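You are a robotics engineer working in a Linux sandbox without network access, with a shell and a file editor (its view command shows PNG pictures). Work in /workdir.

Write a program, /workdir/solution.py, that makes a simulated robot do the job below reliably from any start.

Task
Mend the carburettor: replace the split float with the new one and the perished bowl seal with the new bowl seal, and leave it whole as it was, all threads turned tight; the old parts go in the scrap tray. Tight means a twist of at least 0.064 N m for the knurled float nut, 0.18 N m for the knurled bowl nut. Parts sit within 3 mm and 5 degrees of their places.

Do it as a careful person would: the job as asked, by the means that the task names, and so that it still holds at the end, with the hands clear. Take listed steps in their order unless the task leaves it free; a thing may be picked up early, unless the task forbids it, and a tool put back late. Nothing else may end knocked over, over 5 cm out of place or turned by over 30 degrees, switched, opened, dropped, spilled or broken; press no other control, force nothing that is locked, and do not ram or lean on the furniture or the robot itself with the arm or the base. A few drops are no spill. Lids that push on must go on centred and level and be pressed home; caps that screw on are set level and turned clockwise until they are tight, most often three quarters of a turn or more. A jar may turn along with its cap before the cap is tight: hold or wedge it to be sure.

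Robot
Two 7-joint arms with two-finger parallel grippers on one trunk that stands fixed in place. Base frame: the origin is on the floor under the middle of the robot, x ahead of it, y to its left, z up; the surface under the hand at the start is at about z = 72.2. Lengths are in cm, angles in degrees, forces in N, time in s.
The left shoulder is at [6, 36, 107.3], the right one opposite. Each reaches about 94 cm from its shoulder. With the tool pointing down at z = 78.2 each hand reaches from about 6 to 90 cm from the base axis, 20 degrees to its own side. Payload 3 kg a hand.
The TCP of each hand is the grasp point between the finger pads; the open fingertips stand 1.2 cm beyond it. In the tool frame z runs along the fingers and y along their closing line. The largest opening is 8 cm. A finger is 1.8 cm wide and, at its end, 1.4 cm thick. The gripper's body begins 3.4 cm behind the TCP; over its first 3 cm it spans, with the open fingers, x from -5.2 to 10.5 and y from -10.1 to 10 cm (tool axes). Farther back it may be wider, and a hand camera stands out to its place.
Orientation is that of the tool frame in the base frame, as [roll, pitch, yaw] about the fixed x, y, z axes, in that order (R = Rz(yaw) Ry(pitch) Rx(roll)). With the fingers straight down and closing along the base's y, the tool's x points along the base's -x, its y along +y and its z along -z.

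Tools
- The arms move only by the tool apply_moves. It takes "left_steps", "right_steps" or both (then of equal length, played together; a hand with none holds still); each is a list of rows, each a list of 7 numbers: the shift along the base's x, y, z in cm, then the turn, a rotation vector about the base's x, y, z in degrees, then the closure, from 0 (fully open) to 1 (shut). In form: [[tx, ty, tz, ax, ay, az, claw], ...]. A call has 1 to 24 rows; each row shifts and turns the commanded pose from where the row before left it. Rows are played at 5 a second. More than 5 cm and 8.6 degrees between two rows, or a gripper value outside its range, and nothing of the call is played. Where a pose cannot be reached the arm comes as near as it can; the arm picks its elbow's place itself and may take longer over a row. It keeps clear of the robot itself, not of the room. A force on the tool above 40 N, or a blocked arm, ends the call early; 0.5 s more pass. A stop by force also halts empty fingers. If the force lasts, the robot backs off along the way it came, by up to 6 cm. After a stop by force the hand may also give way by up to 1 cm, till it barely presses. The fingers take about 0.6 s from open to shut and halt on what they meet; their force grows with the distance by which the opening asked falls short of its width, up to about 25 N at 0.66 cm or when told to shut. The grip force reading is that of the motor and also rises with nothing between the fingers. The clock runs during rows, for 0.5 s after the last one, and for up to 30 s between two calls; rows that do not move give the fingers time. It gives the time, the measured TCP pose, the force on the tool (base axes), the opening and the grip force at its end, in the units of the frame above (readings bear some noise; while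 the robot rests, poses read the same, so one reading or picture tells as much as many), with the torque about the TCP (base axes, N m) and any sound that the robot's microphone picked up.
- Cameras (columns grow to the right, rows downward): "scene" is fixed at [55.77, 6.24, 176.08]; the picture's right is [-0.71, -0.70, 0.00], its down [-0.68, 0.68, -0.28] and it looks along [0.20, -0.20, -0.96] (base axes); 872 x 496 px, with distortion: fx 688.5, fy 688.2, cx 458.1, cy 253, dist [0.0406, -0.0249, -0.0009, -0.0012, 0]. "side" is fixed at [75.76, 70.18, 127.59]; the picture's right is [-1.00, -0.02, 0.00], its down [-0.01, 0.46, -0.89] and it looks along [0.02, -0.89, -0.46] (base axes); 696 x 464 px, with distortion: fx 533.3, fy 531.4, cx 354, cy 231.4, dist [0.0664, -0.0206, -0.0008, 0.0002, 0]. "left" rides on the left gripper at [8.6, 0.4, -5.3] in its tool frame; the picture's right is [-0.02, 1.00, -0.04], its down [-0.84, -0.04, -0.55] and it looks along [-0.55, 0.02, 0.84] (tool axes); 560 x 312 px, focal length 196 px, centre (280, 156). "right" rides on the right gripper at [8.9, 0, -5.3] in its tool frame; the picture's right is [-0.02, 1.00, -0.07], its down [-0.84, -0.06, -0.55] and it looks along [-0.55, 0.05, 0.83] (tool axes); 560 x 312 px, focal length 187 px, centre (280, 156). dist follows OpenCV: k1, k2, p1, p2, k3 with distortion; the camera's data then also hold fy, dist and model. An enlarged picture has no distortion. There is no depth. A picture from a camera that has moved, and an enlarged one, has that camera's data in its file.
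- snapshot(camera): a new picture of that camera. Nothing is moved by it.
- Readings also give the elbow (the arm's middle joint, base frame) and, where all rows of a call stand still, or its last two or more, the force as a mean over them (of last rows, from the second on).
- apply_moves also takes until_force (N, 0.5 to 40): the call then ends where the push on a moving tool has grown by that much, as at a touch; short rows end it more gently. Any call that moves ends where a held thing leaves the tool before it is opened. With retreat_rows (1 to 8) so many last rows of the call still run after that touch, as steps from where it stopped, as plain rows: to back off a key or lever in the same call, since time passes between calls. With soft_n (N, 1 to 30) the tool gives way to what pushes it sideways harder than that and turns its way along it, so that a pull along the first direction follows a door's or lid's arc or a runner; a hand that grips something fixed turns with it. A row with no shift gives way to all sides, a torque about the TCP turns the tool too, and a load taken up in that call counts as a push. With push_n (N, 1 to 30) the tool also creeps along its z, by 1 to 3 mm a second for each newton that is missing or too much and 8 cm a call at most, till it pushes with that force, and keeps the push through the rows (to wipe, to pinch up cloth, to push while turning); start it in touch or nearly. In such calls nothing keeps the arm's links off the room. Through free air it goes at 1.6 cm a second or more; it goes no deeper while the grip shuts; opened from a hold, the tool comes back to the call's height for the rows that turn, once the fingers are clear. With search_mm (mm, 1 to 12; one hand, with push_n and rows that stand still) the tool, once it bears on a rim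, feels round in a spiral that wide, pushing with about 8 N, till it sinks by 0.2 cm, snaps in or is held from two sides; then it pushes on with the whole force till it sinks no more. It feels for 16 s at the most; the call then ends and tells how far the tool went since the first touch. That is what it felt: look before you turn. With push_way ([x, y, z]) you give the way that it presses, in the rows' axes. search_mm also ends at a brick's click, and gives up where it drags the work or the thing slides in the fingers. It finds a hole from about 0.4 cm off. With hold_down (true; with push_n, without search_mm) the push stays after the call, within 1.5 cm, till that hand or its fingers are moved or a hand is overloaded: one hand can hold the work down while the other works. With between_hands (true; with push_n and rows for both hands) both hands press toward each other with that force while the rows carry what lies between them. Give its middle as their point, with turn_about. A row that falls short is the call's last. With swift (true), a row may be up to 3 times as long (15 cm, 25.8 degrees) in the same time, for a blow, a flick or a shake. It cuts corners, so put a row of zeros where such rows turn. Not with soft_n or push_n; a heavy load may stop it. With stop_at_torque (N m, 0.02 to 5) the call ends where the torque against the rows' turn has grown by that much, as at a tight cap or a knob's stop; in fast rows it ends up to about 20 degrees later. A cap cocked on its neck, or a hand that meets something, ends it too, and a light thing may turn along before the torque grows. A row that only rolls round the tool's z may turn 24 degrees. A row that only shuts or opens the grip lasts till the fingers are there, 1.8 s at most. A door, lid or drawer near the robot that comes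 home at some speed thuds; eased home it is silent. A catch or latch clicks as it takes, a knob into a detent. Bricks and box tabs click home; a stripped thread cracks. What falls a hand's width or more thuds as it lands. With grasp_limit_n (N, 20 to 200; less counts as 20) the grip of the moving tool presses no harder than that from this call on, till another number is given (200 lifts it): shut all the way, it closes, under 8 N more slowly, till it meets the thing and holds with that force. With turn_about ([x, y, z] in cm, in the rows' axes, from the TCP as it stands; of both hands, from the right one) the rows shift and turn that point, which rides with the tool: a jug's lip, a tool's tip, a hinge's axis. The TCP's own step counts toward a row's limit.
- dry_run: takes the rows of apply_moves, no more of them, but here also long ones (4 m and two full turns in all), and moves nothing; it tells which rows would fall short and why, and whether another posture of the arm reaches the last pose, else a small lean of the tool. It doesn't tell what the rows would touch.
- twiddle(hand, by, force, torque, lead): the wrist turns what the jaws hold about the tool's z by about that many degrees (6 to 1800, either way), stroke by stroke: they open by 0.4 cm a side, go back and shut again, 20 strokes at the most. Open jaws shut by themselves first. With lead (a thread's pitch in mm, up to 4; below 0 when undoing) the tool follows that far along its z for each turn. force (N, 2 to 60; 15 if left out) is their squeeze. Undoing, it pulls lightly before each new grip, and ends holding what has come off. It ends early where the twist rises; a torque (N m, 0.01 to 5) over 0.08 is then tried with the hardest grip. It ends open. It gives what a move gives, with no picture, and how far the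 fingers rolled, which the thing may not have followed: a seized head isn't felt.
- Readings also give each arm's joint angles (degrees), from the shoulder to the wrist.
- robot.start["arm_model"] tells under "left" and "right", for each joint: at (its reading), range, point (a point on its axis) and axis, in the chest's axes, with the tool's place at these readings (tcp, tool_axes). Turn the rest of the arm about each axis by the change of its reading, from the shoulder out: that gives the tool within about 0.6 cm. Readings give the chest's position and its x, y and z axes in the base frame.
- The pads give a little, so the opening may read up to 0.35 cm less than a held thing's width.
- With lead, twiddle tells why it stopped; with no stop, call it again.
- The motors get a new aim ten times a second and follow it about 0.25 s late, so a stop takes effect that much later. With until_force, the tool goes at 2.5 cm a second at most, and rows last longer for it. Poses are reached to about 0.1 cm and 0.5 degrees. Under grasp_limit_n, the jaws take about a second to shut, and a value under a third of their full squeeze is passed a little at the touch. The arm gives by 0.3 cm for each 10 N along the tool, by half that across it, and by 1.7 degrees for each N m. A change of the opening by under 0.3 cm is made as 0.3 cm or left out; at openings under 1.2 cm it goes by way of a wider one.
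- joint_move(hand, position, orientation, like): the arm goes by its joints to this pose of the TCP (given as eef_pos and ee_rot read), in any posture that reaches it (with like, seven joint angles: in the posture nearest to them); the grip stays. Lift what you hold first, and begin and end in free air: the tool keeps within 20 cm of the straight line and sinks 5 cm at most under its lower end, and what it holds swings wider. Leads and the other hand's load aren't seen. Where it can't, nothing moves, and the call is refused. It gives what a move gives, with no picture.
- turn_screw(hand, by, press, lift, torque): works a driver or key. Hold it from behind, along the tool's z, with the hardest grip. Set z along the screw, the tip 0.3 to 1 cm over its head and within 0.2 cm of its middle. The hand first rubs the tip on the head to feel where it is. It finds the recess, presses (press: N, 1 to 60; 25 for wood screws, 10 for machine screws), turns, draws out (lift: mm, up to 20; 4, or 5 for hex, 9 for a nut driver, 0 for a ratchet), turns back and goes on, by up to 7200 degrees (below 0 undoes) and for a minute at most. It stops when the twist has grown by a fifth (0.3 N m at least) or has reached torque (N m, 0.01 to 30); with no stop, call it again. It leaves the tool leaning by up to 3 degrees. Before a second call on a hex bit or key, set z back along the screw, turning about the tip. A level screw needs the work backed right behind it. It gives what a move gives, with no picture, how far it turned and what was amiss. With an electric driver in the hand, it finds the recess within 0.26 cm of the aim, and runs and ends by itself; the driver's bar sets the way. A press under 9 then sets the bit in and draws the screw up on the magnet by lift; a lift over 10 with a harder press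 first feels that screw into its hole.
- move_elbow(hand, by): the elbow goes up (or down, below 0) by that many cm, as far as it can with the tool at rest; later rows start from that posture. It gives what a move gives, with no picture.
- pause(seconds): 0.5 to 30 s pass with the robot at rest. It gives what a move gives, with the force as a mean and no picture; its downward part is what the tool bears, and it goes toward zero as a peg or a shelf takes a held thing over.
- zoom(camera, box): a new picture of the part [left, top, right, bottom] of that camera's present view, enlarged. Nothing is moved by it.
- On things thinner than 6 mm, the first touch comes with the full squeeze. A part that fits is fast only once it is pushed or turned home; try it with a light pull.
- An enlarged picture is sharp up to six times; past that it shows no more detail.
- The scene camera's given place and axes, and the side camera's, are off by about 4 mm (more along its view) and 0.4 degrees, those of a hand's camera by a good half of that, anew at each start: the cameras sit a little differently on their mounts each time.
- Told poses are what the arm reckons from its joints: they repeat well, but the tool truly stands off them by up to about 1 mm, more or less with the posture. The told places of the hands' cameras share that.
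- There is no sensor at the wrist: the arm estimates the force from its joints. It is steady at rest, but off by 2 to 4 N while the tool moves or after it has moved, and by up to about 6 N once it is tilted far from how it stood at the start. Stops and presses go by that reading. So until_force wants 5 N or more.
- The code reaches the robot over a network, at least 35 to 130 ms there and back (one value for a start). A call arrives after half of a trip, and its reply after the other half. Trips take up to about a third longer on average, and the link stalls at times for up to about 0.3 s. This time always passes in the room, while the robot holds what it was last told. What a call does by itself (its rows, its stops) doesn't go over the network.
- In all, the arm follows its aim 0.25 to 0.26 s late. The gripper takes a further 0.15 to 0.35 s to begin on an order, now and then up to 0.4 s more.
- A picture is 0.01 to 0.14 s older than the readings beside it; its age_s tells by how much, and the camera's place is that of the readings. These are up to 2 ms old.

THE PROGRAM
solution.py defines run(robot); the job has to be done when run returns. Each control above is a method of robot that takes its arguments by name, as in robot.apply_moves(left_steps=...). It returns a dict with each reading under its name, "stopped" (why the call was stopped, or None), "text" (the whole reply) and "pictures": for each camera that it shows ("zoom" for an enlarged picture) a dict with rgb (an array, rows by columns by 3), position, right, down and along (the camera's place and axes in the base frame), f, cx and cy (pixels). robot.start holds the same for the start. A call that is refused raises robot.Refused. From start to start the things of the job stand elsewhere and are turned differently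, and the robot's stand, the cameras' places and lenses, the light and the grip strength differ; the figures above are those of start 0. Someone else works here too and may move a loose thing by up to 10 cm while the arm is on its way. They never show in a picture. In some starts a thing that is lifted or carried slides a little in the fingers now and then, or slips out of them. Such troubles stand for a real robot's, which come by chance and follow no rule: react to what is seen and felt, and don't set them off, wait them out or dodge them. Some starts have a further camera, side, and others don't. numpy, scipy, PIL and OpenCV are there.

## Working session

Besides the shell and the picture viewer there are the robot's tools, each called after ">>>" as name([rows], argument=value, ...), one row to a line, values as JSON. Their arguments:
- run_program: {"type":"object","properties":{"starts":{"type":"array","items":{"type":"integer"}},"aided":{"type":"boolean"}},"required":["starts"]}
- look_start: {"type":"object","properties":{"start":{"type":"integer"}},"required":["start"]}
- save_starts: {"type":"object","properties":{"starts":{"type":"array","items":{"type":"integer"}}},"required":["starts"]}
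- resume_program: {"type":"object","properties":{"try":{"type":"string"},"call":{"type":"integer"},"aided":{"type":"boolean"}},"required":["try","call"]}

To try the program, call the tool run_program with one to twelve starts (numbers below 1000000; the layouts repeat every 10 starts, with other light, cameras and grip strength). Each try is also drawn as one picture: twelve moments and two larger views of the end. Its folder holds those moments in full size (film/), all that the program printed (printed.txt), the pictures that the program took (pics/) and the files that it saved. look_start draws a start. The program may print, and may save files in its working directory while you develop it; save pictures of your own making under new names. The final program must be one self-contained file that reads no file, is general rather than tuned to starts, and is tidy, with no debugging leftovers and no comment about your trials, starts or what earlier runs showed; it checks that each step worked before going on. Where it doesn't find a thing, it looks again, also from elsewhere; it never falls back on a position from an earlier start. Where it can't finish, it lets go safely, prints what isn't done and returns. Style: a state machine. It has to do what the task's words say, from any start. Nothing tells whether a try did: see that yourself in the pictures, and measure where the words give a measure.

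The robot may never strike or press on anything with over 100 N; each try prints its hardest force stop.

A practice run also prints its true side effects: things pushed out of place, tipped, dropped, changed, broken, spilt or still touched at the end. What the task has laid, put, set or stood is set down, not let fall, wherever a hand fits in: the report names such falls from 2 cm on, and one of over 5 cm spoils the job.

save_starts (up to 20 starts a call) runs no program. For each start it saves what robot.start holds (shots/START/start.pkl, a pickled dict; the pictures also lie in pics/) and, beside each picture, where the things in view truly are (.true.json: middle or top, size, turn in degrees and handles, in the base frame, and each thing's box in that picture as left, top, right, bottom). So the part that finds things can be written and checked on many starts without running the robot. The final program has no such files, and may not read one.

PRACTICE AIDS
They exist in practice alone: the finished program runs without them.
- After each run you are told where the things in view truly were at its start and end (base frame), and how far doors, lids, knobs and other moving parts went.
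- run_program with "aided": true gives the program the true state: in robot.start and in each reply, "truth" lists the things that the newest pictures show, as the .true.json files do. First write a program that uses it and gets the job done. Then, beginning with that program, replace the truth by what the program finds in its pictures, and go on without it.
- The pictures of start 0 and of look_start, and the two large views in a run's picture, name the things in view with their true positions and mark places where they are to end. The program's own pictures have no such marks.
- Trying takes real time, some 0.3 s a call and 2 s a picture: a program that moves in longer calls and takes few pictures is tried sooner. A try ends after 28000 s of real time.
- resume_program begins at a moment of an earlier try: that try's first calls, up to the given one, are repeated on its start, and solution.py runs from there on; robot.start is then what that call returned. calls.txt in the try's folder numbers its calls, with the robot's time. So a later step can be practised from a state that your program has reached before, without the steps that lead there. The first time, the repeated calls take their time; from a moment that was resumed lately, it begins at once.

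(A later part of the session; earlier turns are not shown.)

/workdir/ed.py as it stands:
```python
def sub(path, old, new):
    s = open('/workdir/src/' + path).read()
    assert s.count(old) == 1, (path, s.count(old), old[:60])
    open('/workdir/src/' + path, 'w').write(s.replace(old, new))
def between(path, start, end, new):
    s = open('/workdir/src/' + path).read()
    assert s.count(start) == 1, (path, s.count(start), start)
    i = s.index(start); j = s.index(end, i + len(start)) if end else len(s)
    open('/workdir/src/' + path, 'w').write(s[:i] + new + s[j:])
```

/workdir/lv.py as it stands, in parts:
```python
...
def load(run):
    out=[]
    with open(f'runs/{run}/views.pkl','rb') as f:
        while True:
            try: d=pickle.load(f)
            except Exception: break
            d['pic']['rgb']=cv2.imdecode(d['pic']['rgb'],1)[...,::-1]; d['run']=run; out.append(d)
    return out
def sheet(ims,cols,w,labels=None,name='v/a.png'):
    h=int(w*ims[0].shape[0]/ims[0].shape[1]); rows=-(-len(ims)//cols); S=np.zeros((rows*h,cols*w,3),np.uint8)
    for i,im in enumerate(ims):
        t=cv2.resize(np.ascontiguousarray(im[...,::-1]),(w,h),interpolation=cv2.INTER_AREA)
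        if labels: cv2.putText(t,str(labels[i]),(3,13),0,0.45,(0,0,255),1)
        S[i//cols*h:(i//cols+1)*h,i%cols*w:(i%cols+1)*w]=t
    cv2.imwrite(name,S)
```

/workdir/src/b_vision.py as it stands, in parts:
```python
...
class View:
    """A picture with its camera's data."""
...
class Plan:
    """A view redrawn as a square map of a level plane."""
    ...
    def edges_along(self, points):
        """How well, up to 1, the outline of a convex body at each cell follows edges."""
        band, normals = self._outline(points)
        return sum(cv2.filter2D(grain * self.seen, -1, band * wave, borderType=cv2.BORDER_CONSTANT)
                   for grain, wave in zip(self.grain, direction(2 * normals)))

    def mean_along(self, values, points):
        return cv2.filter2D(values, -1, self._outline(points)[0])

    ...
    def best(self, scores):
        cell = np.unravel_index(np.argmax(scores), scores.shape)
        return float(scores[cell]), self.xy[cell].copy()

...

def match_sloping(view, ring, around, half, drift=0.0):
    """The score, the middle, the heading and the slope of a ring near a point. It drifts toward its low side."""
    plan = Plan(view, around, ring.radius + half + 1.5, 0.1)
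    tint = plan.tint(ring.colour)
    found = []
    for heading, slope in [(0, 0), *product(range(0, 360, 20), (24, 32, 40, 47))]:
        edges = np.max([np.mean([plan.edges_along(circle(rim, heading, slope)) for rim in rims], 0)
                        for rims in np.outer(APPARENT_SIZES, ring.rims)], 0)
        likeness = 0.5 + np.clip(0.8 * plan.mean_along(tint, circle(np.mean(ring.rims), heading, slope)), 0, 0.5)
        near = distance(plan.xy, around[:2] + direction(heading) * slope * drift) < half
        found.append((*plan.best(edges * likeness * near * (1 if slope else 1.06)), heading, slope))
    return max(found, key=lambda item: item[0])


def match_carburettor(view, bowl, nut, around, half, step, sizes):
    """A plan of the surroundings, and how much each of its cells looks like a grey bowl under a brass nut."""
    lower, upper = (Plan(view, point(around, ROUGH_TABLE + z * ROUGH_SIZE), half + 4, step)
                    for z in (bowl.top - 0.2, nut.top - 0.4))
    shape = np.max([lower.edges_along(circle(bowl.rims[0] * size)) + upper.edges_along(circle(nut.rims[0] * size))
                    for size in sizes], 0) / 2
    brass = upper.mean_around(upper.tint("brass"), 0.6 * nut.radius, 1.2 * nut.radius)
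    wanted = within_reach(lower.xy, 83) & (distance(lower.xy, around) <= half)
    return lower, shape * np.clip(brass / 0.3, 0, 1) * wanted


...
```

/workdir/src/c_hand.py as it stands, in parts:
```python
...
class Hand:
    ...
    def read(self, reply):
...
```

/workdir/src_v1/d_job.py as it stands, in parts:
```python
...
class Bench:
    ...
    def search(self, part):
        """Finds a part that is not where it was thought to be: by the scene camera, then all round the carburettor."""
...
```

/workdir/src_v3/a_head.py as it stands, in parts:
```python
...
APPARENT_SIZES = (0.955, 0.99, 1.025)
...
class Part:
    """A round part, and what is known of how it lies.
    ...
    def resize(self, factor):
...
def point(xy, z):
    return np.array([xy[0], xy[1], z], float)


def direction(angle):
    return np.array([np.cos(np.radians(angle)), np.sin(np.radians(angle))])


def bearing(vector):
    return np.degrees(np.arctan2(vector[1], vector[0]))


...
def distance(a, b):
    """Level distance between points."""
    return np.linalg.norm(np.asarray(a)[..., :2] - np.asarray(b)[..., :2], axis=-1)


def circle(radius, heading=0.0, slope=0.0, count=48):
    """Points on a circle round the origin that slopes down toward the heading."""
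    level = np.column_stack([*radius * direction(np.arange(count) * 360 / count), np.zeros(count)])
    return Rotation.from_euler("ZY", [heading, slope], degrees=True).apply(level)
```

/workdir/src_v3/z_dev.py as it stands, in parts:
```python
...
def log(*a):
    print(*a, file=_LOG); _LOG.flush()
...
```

```bash
cd /workdir && cat > an6.py <<'EOF'
import re, glob, numpy as np, sys
R=[]
for f in sorted(sum((glob.glob(f'runs/{r}_*/log.txt') for r in sys.argv[1:]),[])):
    st=None; prev=None
    for l in open(f):
        m=re.search(r'axis (\[.*?\]) table (\S+) size (\S+)',l)
        if m: ax,tb,k=np.array(eval(m[1])),float(m[2]),float(m[3])
        m=re.search(r'\[perished bowl seal (\[.*?\]) t(\d+)',l)
        if m: st=(np.array(eval(m[1])),int(m[2]))
        m=re.search(r'^(\d+) \S+ (\w+)<pull.* p (\[.*?\]) a (\[.*?\]) F (\[.*?\]) w (\S+) g (\S+)',l)
        if not m: continue
        p,a=np.array(eval(m[3])),eval(m[4]); u=-np.array([np.cos(np.radians(a[0])),np.sin(np.radians(a[0]))])
        cur=dict(n=int(m[1]),w=float(m[6]),hand=round((p[:2]-ax)@u,2),aside=round((st[0][:2]-ax)@u,2),t=st[1],z=round(st[0][2]-tb-(7.15+2.66)*k,2),hz=round(p[2]-tb-(7.15+2.66)*k,2))
        if m[2]=='grip' and prev and prev['kind']=='move': R.append((f[5:16],prev,cur))
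        cur['kind']=m[2]; prev=cur
print(len(R))
fmt=lambda d:f"w{d['w']:.1f} hand{d['hand']:.2f} aside{d['aside']:.2f} t{d['t']} z{d['z']:.2f} hz{d['hz']:.2f}"
for r,a,b in R:
    if not 2<b['w']<3: print(r,a['n'],fmt(a),' -> ',fmt(b))
ok=np.array([[b['aside'],b['t'],b['z'],b['aside']-1.6/np.tan(np.radians(b['t']))] for r,a,b in R if 2<b['w']<3])
print(np.round(np.percentile(ok,[0,2,10,50,90,100],axis=0).T,2))
EOF
python3 an6.py 044 046 047
```

```text
261
046_start13 192 w5.4 hand1.21 aside0.06 t69 z-0.28 hz0.06  ->  w5.6 hand1.21 aside0.06 t69 z-0.28 hz0.06
046_start13 194 w5.6 hand1.53 aside0.36 t69 z-0.28 hz0.06  ->  w5.6 hand1.54 aside0.36 t69 z-0.28 hz0.06
046_start13 197 w5.6 hand1.91 aside0.66 t65 z-0.18 hz0.13  ->  w5.6 hand1.91 aside0.66 t65 z-0.18 hz0.13
047_start0/ 468 w3.3 hand1.08 aside0.54 t79 z-0.12 hz0.41  ->  w3.7 hand1.21 aside0.44 t85 z-0.12 hz0.50
047_start0/ 684 w3.3 hand1.10 aside0.24 t105 z-0.12 hz0.31  ->  w4.9 hand1.10 aside0.14 t109 z-0.12 hz0.36
047_start0/ 1161 w2.3 hand1.16 aside0.94 t93 z-0.12 hz0.01  ->  w4.6 hand1.11 aside0.44 t107 z-0.02 hz0.01
047_start0/ 1367 w3.2 hand1.15 aside0.34 t103 z-0.12 hz-0.04  ->  w5.0 hand1.13 aside0.34 t103 z-0.12 hz-0.03
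047_start13 756 w2.5 hand1.09 aside1.16 t85 z-0.19 hz0.24  ->  w5.6 hand1.08 aside0.76 t76 z-0.19 hz0.33
047_start26 381 w2.6 hand1.04 aside1.05 t86 z-0.22 hz0.15  ->  w0.9 hand1.05 aside-1.11 t29 z-3.52 hz0.12
047_start26 1071 w2.6 hand1.15 aside1.16 t83 z-0.12 hz0.39  ->  w5.4 hand1.15 aside0.75 t75 z-0.22 hz0.44
047_start4/ 510 w4.5 hand0.98 aside-0.08 t63 z-0.13 hz0.06  ->  w5.5 hand1.00 aside-0.08 t59 z-0.13 hz0.06
047_start4/ 1091 w3.3 hand1.15 aside0.54 t88 z-0.03 hz0.12  ->  w0.9 hand1.17 aside-0.37 t72 z-0.23 hz0.19
[[ 5.00e-01  6.40e-01  8.30e-01  1.03e+00  1.33e+00  1.94e+00]
 [ 7.60e+01  8.10e+01  8.38e+01  8.90e+01  9.22e+01  1.14e+02]
 [-2.90e-01 -2.60e-01 -2.10e-01 -9.00e-02 -3.00e-02  8.00e-02]
 [ 1.60e-01  3.90e-01  7.30e-01  1.00e+00  1.31e+00  2.65e+00]]
```

```bash
cd /workdir && cat > an7.py <<'EOF'
import glob, numpy as np, pickle
from lv import *
exec(open('src/a_head.py').read()+open('src/b_vision.py').read())
out=[]
for r in sorted(glob.glob('runs/04[2-7]*')):
    n=0
    for d in load(r[5:]):
        if d['kind']!='zoom' or 'ring_on_stud' not in d['who']: continue
        name='new bowl seal' if 'new' in d['state'] else 'perished bowl seal'
        t=d['truth'].get(name)
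        if not t: continue
        c=np.array(t[0]); on=distance(c,d['axis'])<2 and abs(c[2]-d['table']-6.6*d['size'])<1.3
        cls='empty' if not on else 'level' if min(t[1],180-t[1])<12 else 'hang'
        if cls=='level':
            n+=1
            if n>2: continue
        out.append(dict(d,cls=cls,name=name,t=t))
pickle.dump(out,open('v/stud.pkl','wb'))
rows=[]
for d in out:
    seal=Part('s','green' if 'new' in d['name'] else 'grey',2.66,0.38,6.2,(2.66,2.22)); seal.resize(d['size'])
    seat=point(d['axis'],d['table']+seal.top+0.3)
    s=match_sloping(View(d['pic']),seal,seat,0.8,1/40); d['s']=s
    rows.append((d['cls'],round(s[0],2),s[3]))
for c in ('empty','hang','level'): print(c,sorted((s,sl) for k,s,sl in rows if k==c))
V=sorted([d for d in out if d['cls']=='hang'],key=lambda d:d['s'][0])[:8]+[d for d in out if d['cls']=='empty'][::8][:4]
sheet([d['pic']['rgb'][:,100:460] for d in V],4,360,[f"{d['run'][:11]} {d['cls']} {d['s'][0]:.2f} t{d['t'][1]} s{d['s'][3]}" for d in V])
EOF
python3 an7.py
```

```text
empty [(0.45, 24), (0.46, 24), (0.48, 24), (0.48, 24), (0.49, 24), (0.49, 24), (0.49, 24), (0.49, 24), (0.49, 24), (0.49, 24), (0.49, 24), (0.49, 24), (0.49, 24), (0.49, 24), (0.49, 24), (0.49, 24), (0.49, 24), (0.49, 24), (0.49, 24), (0.49, 24), (0.49, 24), (0.49, 24), (0.49, 24), (0.49, 24), (0.5, 24), (0.5, 24), (0.5, 24), (0.5, 24), (0.5, 24), (0.5, 24), (0.5, 24), (0.5, 24), (0.5, 24), (0.5, 24), (0.5, 24), (0.51, 24), (0.51, 24), (0.51, 24), (0.52, 24), (0.52, 24), (0.52, 24), (0.52, 24), (0.53, 0), (0.53, 24), (0.53, 24), (0.53, 24), (0.53, 24), (0.53, 24), (0.54, 24), (0.54, 24)]
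hang [(0.46, 0), (0.46, 47), (0.46, 47), (0.46, 47), (0.46, 47), (0.46, 47), (0.47, 47), (0.47, 47), (0.47, 47), (0.47, 47), (0.48, 47), (0.48, 47), (0.48, 47), (0.48, 47), (0.49, 0), (0.49, 32), (0.5, 0), (0.5, 47), (0.51, 32), (0.51, 32), (0.51, 40), (0.51, 47), (0.52, 32), (0.52, 40), (0.58, 32), (0.59, 32), (0.59, 32), (0.59, 32), (0.59, 32), (0.59, 40), (0.59, 40), (0.59, 47), (0.6, 32), (0.6, 32), (0.61, 24), (0.61, 32), (0.61, 32), (0.68, 47), (0.68, 47), (0.68, 47), (0.71, 40), (0.71, 40), (0.71, 40), (0.79, 24)]
level [(0.44, 24), (0.45, 24), (0.63, 0), (0.65, 0), (0.66, 0), (0.66, 0), (0.66, 0), (0.68, 0), (0.69, 0), (0.69, 0), (0.69, 0), (0.7, 0), (0.7, 0), (0.7, 0), (0.71, 0), (0.71, 0), (0.72, 0), (0.73, 0), (0.73, 0), (0.73, 0), (0.73, 0), (0.74, 0), (0.74, 0), (0.74, 0), (0.74, 0), (0.75, 0), (0.76, 0), (0.76, 0), (0.76, 0), (0.76, 0), (0.77, 0), (0.77, 0), (0.78, 0), (0.79, 0), (0.8, 0), (0.8, 0), (0.8, 0), (0.81, 0), (0.82, 0), (0.82, 0), (0.82, 0), (0.82, 0), (0.83, 0), (0.83, 0), (0.83, 0), (0.84, 0), (0.84, 0)]
```

View /workdir/v/a.png

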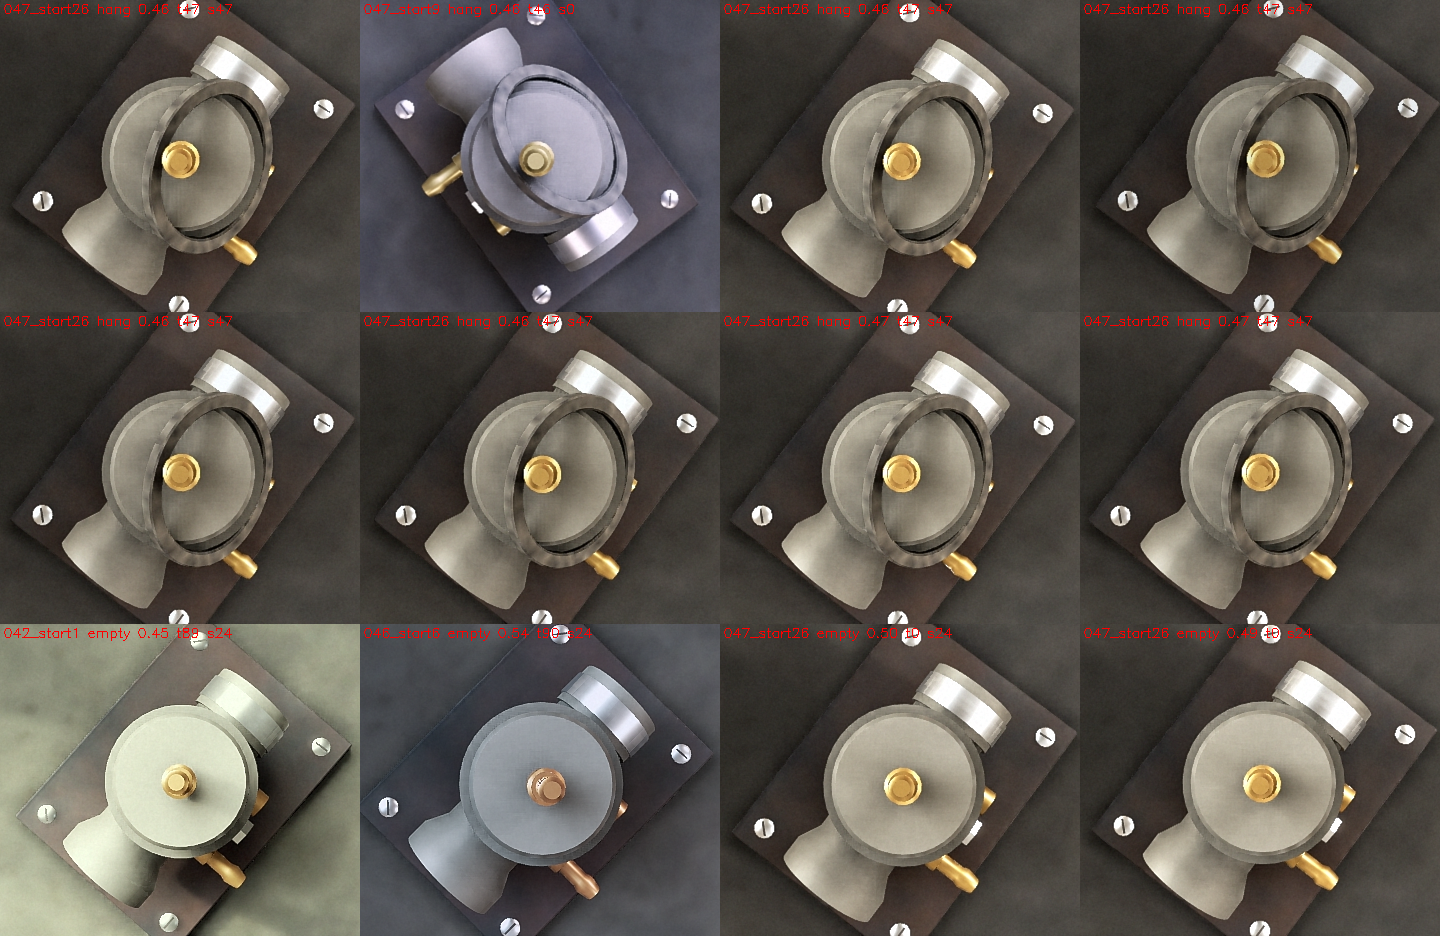

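```bash
cd /workdir && cat > /tmp/p.py <<'EOF'
import sys; sys.path.insert(0,'/workdir')
from ed import *
between('b_vision.py','def match_sloping','def match_carburettor','''def match_ring(view, ring, around, half, sloping, drift=0.0):
    """The score, the middle and the heading of a level or a sloping ring near a point. It drifts toward its low side."""
    plan = Plan(view, around, ring.radius + half + 1.5, 0.1)
    tint = plan.tint(ring.colour)
    found = []
    for heading, slope in product(range(0, 360, 20), (24, 32, 39, 46)) if sloping else [(0, 0)]:
        edges = np.max([plan.edges_along(circle(outer, heading, slope - 4))
                        + plan.edges_along(circle(inner, heading, slope + 5))
                        for outer, inner in np.outer(APPARENT_SIZES, ring.rims)], 0) / 2
        likeness = 0.5 + np.clip(0.8 * plan.mean_along(tint, circle(np.mean(ring.rims), heading, slope)), 0, 0.5)
        near = distance(plan.xy, around[:2] + direction(heading) * slope * drift) < half
        found.append((*plan.best(edges * likeness * near), heading))
    return max(found, key=lambda item: item[0])


def is_crossed(view, middle, inner, outer):
    """Whether something lies across a plain face between two radii."""
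    plan = Plan(view, middle, outer, 0.05)
    r = distance(plan.xy, middle)
    return np.quantile(plan.edge[(r > inner) & (r < outer)], 0.92) > 0.045


''')
EOF
python3 /tmp/p.py; cat > an8.py <<'EOF'
import numpy as np, pickle
exec(open('src/a_head.py').read()+open('src/b_vision.py').read())
out=pickle.load(open('v/stud.pkl','rb'))
R={}; last=None
for d in out:
    seal=Part('s','green' if 'new' in d['name'] else 'grey',2.66,0.38,6.2,(2.66,2.22)); seal.resize(d['size']); k=d['size']
    v=View(d['pic']); seat=point(d['axis'],d['table']+seal.top+0.3)
    m=point(d['axis'],d['table']+7.15*k); plan=Plan(v,m,1.8*k,0.05); r=distance(plan.xy,m)
    q=np.quantile(plan.edge[(r>0.9*k)&(r<1.8*k)],[0.5,0.92])
    if d['cls']=='hang':
        key=(d['run'],str(d['t']))
        if key==last: continue
        last=key
        s,xy,h=match_ring(v,seal,seat,0.8,True,1/40); c=np.array(d['t'][0])
        print(d['run'],d['t'][1],np.round(q,3),round(s,2),'err',round(distance(xy,c),2),'head',round((h-bearing(c[:2]-d['axis'])+180)%360-180))
    else:
        s=match_ring(v,seal,seat,0.8,False)[0]; R.setdefault(d['cls'],[]).append((*q,s))
        if d['cls']=='level' and s<0.55: print('  low level',d['run'],d['n'],d['t'],s)
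for c,v in R.items(): print(c,np.round(np.percentile(v,[0,5,50,95,100],axis=0).T,3))
EOF
python3 an8.py
```

```text
042_start14 28 [0.011 0.075] 0.55 err 0.14 head 6
042_start15 27 [0.016 0.171] 0.58 err 0.14 head -14
  low level 042_start3 195 ([72.3, 8.7, 80.0], 0, -88.0) 0.38366976380348206
  low level 042_start3 277 ([72.3, 8.7, 80.0], 0, -88.0) 0.39537352323532104
044_start2 47 [0.017 0.103] 0.49 err 0.22 head -5
046_start0 25 [0.018 0.109] 0.58 err 0.4 head 2
046_start13 32 [0.018 0.106] 0.57 err 0.04 head -2
046_start8 38 [0.027 0.357] 0.6 err 0.23 head 4
046_start8 44 [0.032 0.43 ] 0.61 err 0.41 head -8
047_start0 31 [0.01  0.065] 0.57 err 0.16 head -10
047_start0 136 [0.01  0.127] 0.5 err 0.08 head 1
047_start13 22 [0.008 0.08 ] 0.73 err 0.04 head 1
047_start26 29 [0.024 0.136] 0.48 err 0.05 head 3
047_start26 47 [0.022 0.101] 0.46 err 0.19 head 1
047_start4 42 [0.009 0.121] 0.48 err 0.9 head -160
047_start5 45 [0.008 0.188] 0.47 err 0.57 head -9
047_start9 46 [0.014 0.157] 0.44 err 0.77 head -7
level [[0.001 0.003 0.005 0.007 0.009]
 [0.014 0.015 0.024 0.133 0.195]
 [0.384 0.613 0.7   0.783 0.79 ]]
empty [[0.004 0.006 0.009 0.009 0.009]
 [0.018 0.021 0.022 0.045 0.046]
 [0.385 0.392 0.412 0.428 0.498]]
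```

```bash
cd /workdir && wc -l src/*.py && cat src/a_head.py src/b_vision.py
```

```text
  147 src/a_head.py
  213 src/b_vision.py
  192 src/c_hand.py
  105 src/d_bench.py
  305 src/e_handling.py
  452 src/f_repair.py
   52 src/g_main.py
  117 src/z_dev.py
 1583 total
"""Mend the carburettor: strip it, scrap the split float and the perished seal, and build it up with the new ones.

The cameras find the things; the carburettor's axis, its size and all heights are then taken by touch.
Lengths are in cm, angles in degrees, forces in N and torques in N m.
"""
from collections import Counter
from dataclasses import dataclass
from itertools import cycle, product

import cv2
import numpy as np
from scipy.spatial.transform import Rotation

UP = np.array([0.0, 0.0, 1.0])

# The gripper, from its TCP.
TIP = 1.22
PALM = 3.4
FULL_OPENING = 8.0
CAMERA = (8.75, 0, -5.3)
APPARENT_SIZES = (0.955, 0.99, 1.025)

# The carburettor at its nominal size; heights are over the table.
ROUGH_TABLE = 72.2
ROUGH_SIZE = 1.05
SIZES = (0.93, 0.99, 1.05, 1.11, 1.17)
SPIGOT_TOP = 7.15
STUD_TOP = 11.85
PLATE_TOP = 0.5
PLATE_SCREWS = np.array([[3.36, 4.79], [-3.36, 4.79], [-3.36, -4.79], [3.36, -4.79]])
PLATE_SIDES = np.array([8.4, 11.2])
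THREAD_TURNS = 7.0

TRAY_FLOOR = 0.4
TRAY_RIM = 2.3


@dataclass(eq=False)
class Part:
    """A round part, and what is known of how it lies.

    seat is the height of its underside when it is fitted. rims are the radii seen on its top, the outer one lower
    by the chamfer; under_rims are those on its underside if that looks different. place is carburettor, hand,
    table, tray, lost, or stud while it is loosely on that. floor is the height of what it lies on, heading the
    bearing of its axis while it lies on its side.
    """
    name: str
    colour: str
    radius: float
    height: float
    seat: float
    rims: tuple
    under_rims: tuple = ()
    chamfer: float = 0.0
    pitch: float = 0.0
    place: str = "carburettor"
    at: np.ndarray = None
    floor: float = 0.0
    upside_down: bool = False
    heading: float = None

    def resize(self, factor):
        self.radius *= factor
        self.height *= factor
        self.seat *= factor
        self.chamfer *= factor
        self.pitch *= factor
        self.rims = tuple(rim * factor for rim in self.rims)
        self.under_rims = tuple(rim * factor for rim in self.under_rims)

    @property
    def top(self):
        return self.seat + self.height

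    @property
    def lying_top(self):
        return self.floor + (self.height if self.heading is None else 2 * self.radius)

    @property
    def is_upright(self):
        return self.heading is None and not self.upside_down

    @property
    def is_thin(self):
        return self.height < 0.7

    @property
    def is_ring(self):
        return self.height < 0.2 * self.radius

    @property
    def grip_width(self):
        return self.rims[0] - self.rims[1] if self.is_ring else 2 * self.radius - 0.1

    def grip_offset(self, yaw):
        """Where the TCP stands from the part's middle: a ring is taken by its wall."""
        return direction(yaw + 90) * (np.mean(self.rims) if self.is_ring else 0.0)


@dataclass
class Rectangle:
    """A level rectangle whose first side has the bearing along."""
    middle: np.ndarray
    along: float
    sides: np.ndarray

    def holds(self, xy, margin=0.0):
        return np.all(np.abs(turned(xy - self.middle, -self.along)) < self.sides / 2 - margin)

    def border(self):
        ticks = np.linspace(-0.5, 0.5, 17)
        points = [*product(ticks, (-0.5, 0.5)), *product((-0.5, 0.5), ticks)]
        return self.middle + turned(points * self.sides, self.along)


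class Trouble(Exception):
    """A step did not work."""


def point(xy, z):
    return np.array([xy[0], xy[1], z], float)


def direction(angle):
    return np.array([np.cos(np.radians(angle)), np.sin(np.radians(angle))])


def bearing(vector):
    return np.degrees(np.arctan2(vector[1], vector[0]))


def turned(vectors, angle):
    """Level vectors, turned about the vertical."""
    return np.asarray(vectors, float) @ np.array([direction(angle), direction(angle + 90)])


def distance(a, b):
    """Level distance between points."""
    return np.linalg.norm(np.asarray(a)[..., :2] - np.asarray(b)[..., :2], axis=-1)


def circle(radius, heading=0.0, slope=0.0, count=48):
    """Points on a circle round the origin that slopes down toward the heading."""
    level = np.column_stack([*radius * direction(np.arange(count) * 360 / count), np.zeros(count)])
    return Rotation.from_euler("ZY", [heading, slope], degrees=True).apply(level)


# ---------------------------------------------------------------- seeing

class View:
    """A picture with its camera's data."""

    def __init__(self, picture):
        self.rgb = np.asarray(picture["rgb"], np.float32)
        self.origin = np.array(picture["position"], float)
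        self.axes = np.array([picture["right"], picture["down"], picture["along"]], float)
        self.focal = np.array([picture["f"], picture.get("fy", picture["f"])], float)
        self.centre = np.array([picture["cx"], picture["cy"]], float)
        self.dist = np.zeros(5) if picture.get("dist") is None else picture["dist"]
        self.size = np.array(self.rgb.shape[1::-1])
        log = np.log(self.rgb[::4, ::4] + 12)
        hues = (log - log[..., 1:2]).reshape(-1, 3)
        self.cast = np.median(hues[hues[:, 0] <= max(0.35, np.quantile(hues[:, 0], 0.05))], 0).clip(-0.35, 0.35)

    def project(self, points):
        local = (np.asarray(points, float) - self.origin) @ self.axes.T
        depth = np.maximum(local[..., 2], 0.1)
        x, y = local[..., 0] / depth, local[..., 1] / depth
        k1, k2, p1, p2, k3 = self.dist
        r2 = np.minimum(x * x + y * y, 1.5)
        gain = 1 + r2 * (k1 + r2 * (k2 + r2 * k3))
        bent = [x * gain + 2 * p1 * x * y + p2 * (r2 + 2 * x * x), y * gain + p1 * (r2 + 2 * y * y) + 2 * p2 * x * y]
        return np.stack(bent, -1) * self.focal + self.centre

    def pixels_per_cm(self, spot):
        return self.focal[0] / max((spot - self.origin) @ self.axes[2], 1.0)

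    def box_around(self, spot, half):
        """The part of the picture, in its own proportions, that shows so many cm above and below a spot."""
        span = self.size * np.clip(2 * half * self.pixels_per_cm(spot) / self.size[1], 1 / 6, 1)
        corner = np.clip(self.project(spot) - span / 2, 0, self.size - span)
        return [int(value) for value in (*corner, *(corner + span))]


class Plan:
    """A view redrawn as a square map of a level plane."""

    def __init__(self, view, middle, half, step):
        self.step, self.middle, self.origin = step, middle, view.origin
        ticks = np.arange(-round(half / step), round(half / step) + 1) * step
        self.xy = np.stack(np.meshgrid(middle[0] + ticks, middle[1] + ticks), -1)
        pixels = view.project(np.dstack([self.xy, np.full(self.xy.shape[:2], middle[2])])) - 0.5
        self.seen = np.all((pixels >= 0) & (pixels <= view.size - 1), -1)
        smooth = cv2.GaussianBlur(view.rgb, (0, 0), max(0.5, 0.4 * step * view.pixels_per_cm(middle)))
        rgb = cv2.remap(smooth, pixels.astype(np.float32), None, cv2.INTER_LINEAR, borderMode=cv2.BORDER_REPLICATE)
        self.log = np.log(rgb + 12)
        self.red, self.blue = (self.log[..., i] - self.log[..., 1] - view.cast[i] for i in (0, 2))
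        self.light = self.log.mean(-1)
        gx, gy = (cv2.Sobel(self.log, cv2.CV_32F, dx, 1 - dx, scale=1 / 8) for dx in (1, 0))
        xx, yy, xy = (gx * gx).mean(-1), (gy * gy).mean(-1), (gx * gy).mean(-1)
        self.edge = np.sqrt(xx + yy)
        weight = 1 / (xx + yy + max(0.02, 2.5 * np.median(self.edge)) ** 2)
        self.grain = ((xx - yy) * weight, 2 * xy * weight)

    def tint(self, colour):
        """How surely, from 0 to 1, each cell has that colour."""
        margin = {"green": lambda: np.minimum(-self.red - 0.12, 0.05 - self.blue),
                  "red": lambda: np.minimum(self.red - 0.09, self.red + 0.9 * self.blue),
                  "brass": lambda: np.minimum(self.red - self.blue - 0.09, 0.05 - self.blue - 0.5 * abs(self.red)),
                  "grey": lambda: 0.22 - np.hypot(self.red, self.blue)}[colour]()
        return np.clip(margin / 0.12, 0, 1).astype(np.float32) * self.seen

    def shadow(self, points):
        """Where points off the plane appear on the plan."""
        rays = points - self.origin
        return (self.origin + rays * (self.middle - self.origin)[2] / rays[:, 2:])[:, :2]

    def _offsets(self, radius):
        count = int(radius / self.step) + 3
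        return np.stack(np.meshgrid(*[np.arange(-count, count + 1) * self.step] * 2), -1)

    def _outline(self, points):
        """A kernel along the outline of a convex body, whose points are given from a cell, and its normals."""
        flat = self.shadow(self.middle + points) - self.middle[:2]
        normals = np.arange(0, 360, 5.0)
        outside = self._offsets(np.abs(flat).max()) @ direction(normals) - (flat @ direction(normals)).max(0)
        band = np.exp(-0.5 * (outside.max(-1) / (0.6 * self.step)) ** 2)
        return band / band.sum(), normals[outside.argmax(-1)]

    def edges_along(self, points):
        """How well, up to 1, the outline of a convex body at each cell follows edges."""
        band, normals = self._outline(points)
        return sum(cv2.filter2D(grain * self.seen, -1, band * wave, borderType=cv2.BORDER_CONSTANT)
                   for grain, wave in zip(self.grain, direction(2 * normals)))

    def mean_along(self, values, points):
        return cv2.filter2D(values, -1, self._outline(points)[0])

    def mean_around(self, values, inner, outer):
        r = distance(self._offsets(outer), (0, 0))
        band = ((r >= inner) & (r <= outer)).astype(np.float32)
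        return cv2.filter2D(values, -1, band / band.sum())

    def at(self, values, xy):
        cell = np.clip(np.round((xy - self.xy[0, 0]) / self.step).astype(int), 0, len(self.xy) - 1)
        return values[cell[..., 1], cell[..., 0]]

    def best(self, scores):
        cell = np.unravel_index(np.argmax(scores), scores.shape)
        return float(scores[cell]), self.xy[cell].copy()

    def peaks(self, scores, count):
        for _ in range(count):
            score, xy = self.best(scores)
            yield score, xy
            scores = scores * (distance(self.xy, xy) > 4)


def colour_likeness(plan, part, inner, outer):
    """A weight up to 1 for the part's colour round each cell. A shiny nut shows its colour only near its edges."""
    spread = 1 + 2 * round(0.25 / plan.step) * bool(part.pitch)
    tint = cv2.dilate(plan.tint(part.colour), np.ones((spread, spread)))
    return 0.5 + np.clip(0.8 * plan.mean_around(tint, inner, outer), 0, 0.5)


def match_flat(view, part, around, floor, half, step, sizes=APPARENT_SIZES):
    """A plan of the surroundings, and how much each of its cells looks like the middle of the part, on either face."""
    plan = Plan(view, point(around, floor + part.height), half + 1.1 * part.radius, step)
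    scores = []
    for rims, chamfer in ((part.rims, part.chamfer), (part.under_rims, 0))[:1 + bool(part.under_rims)]:
        for outer, inner in np.outer(sizes, rims):
            edges = [plan.edges_along(circle(outer) - chamfer * UP), plan.edges_along(circle(inner))]
            scores.append(np.average(edges, 0, np.sqrt(rims)) * colour_likeness(plan, part, inner, outer))
    return plan, np.max(scores, 0) * (distance(plan.xy, around) <= half)


def shows_underside(plan, part, xy):
    """Whether a cap-shaped part shows its dark hollow."""
    outer, inner = part.under_rims
    r = distance(plan.xy, xy)
    return np.median(plan.light[r < 0.9 * inner]) < np.median(plan.light[(r > inner) & (r < outer)]) - 0.3


def match_on_side(view, part, around, floor, half, step):
    """A plan of the surroundings, how much each cell looks like the part on its side, and with which heading."""
    plan = Plan(view, point(around, floor + part.radius), half + 1.5 * part.radius, step)
    headings = np.arange(0, 180, 10)
    scores = np.array([plan.edges_along(np.vstack([circle(part.radius, heading, 90) + point(direction(heading) * end, 0)
                                                   for end in (-part.height / 2, part.height / 2)]))
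                       for heading in headings])
    likeness = colour_likeness(plan, part, 0, part.height / 2) * (distance(plan.xy, around) <= half)
    if part.pitch:
        top = Plan(view, point(around, floor + 1.9 * part.radius), half + 1.5 * part.radius, step)
        knurl = np.hypot(*(top.mean_around(grain, 0, 0.35 * part.height) for grain in top.grain))
        likeness *= np.clip(0.3 + 2 * knurl, 0, 1)
    return plan, scores.max(0) * likeness, headings[scores.argmax(0)]


def match_ring(view, ring, around, half, sloping, drift=0.0):
    """The score, the middle and the heading of a level or a sloping ring near a point. It drifts toward its low side."""
    plan = Plan(view, around, ring.radius + half + 1.5, 0.1)
    tint = plan.tint(ring.colour)
    found = []
    for heading, slope in product(range(0, 360, 20), (24, 32, 39, 46)) if sloping else [(0, 0)]:
        edges = np.max([plan.edges_along(circle(outer, heading, slope - 4))
                        + plan.edges_along(circle(inner, heading, slope + 5))
                        for outer, inner in np.outer(APPARENT_SIZES, ring.rims)], 0) / 2
        likeness = 0.5 + np.clip(0.8 * plan.mean_along(tint, circle(np.mean(ring.rims), heading, slope)), 0, 0.5)
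        near = distance(plan.xy, around[:2] + direction(heading) * slope * drift) < half
        found.append((*plan.best(edges * likeness * near), heading))
    return max(found, key=lambda item: item[0])


def is_crossed(view, middle, inner, outer):
    """Whether something lies across a plain face between two radii."""
    plan = Plan(view, middle, outer, 0.05)
    r = distance(plan.xy, middle)
    return np.quantile(plan.edge[(r > inner) & (r < outer)], 0.92) > 0.045


def match_carburettor(view, bowl, nut, around, half, step, sizes):
    """A plan of the surroundings, and how much each of its cells looks like a grey bowl under a brass nut."""
    lower, upper = (Plan(view, point(around, ROUGH_TABLE + z * ROUGH_SIZE), half + 4, step)
                    for z in (bowl.top - 0.2, nut.top - 0.4))
    shape = np.max([lower.edges_along(circle(bowl.rims[0] * size)) + upper.edges_along(circle(nut.rims[0] * size))
                    for size in sizes], 0) / 2
    brass = upper.mean_around(upper.tint("brass"), 0.6 * nut.radius, 1.2 * nut.radius)
    wanted = within_reach(lower.xy, 83) & (distance(lower.xy, around) <= half)
    return lower, shape * np.clip(brass / 0.3, 0, 1) * wanted


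def match_plate(view, axis, table, size):
    """The score and the bearing of the carburettor's front, the side toward the robot, from its plate's screws."""
    plan = Plan(view, point(axis, table + PLATE_TOP * size), 9 * size, 0.1)
    spots = plan.mean_around(plan.light, 0, 0.3 * size) - plan.mean_around(plan.light, 0.5 * size, 0.8 * size)
    spots = cv2.GaussianBlur(cv2.dilate(np.clip(spots, 0, 0.5), np.ones((5, 5))), (0, 0), 1.5)
    shifts = np.stack(np.meshgrid(*[np.arange(-1.2, 1.3, 0.2)] * 2), -1).reshape(-1, 1, 2)
    return max((2 * plan.at(spots, axis + shifts + turned(PLATE_SCREWS * size, angle)).mean(1).max(), angle)
               for angle in np.arange(90, 270, 2.0))


def match_tray(view, around, table, half):
    """The rectangle of the red tray, its long side first, or None."""
    plan = Plan(view, point(around, table + 2), half, 0.25)
    mask = cv2.morphologyEx((plan.tint("red") > 0.9).astype(np.uint8), cv2.MORPH_OPEN, np.ones((3, 3)))
    outlines = cv2.findContours(mask, cv2.RETR_EXTERNAL, cv2.CHAIN_APPROX_SIMPLE)[0]
    for outline in sorted(outlines, key=cv2.contourArea, reverse=True):
        middle, sides, angle = cv2.minAreaRect(outline)
        length, width = max(sides) * plan.step, min(sides) * plan.step
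        middle = plan.xy[0, 0] + np.array(middle) * plan.step
        filled = cv2.contourArea(outline) > 0.6 * sides[0] * sides[1]
        if 13 < length < 23 and 8 < width < 16 and filled and within_reach(middle, 97):
            return Rectangle(middle, angle + 90 * (sides[0] < sides[1]), np.array([length, width]))
    return None


def within_reach(xy, limit):
    return np.minimum(distance(xy, (6, 36)), distance(xy, (6, -36))) <= limit
```

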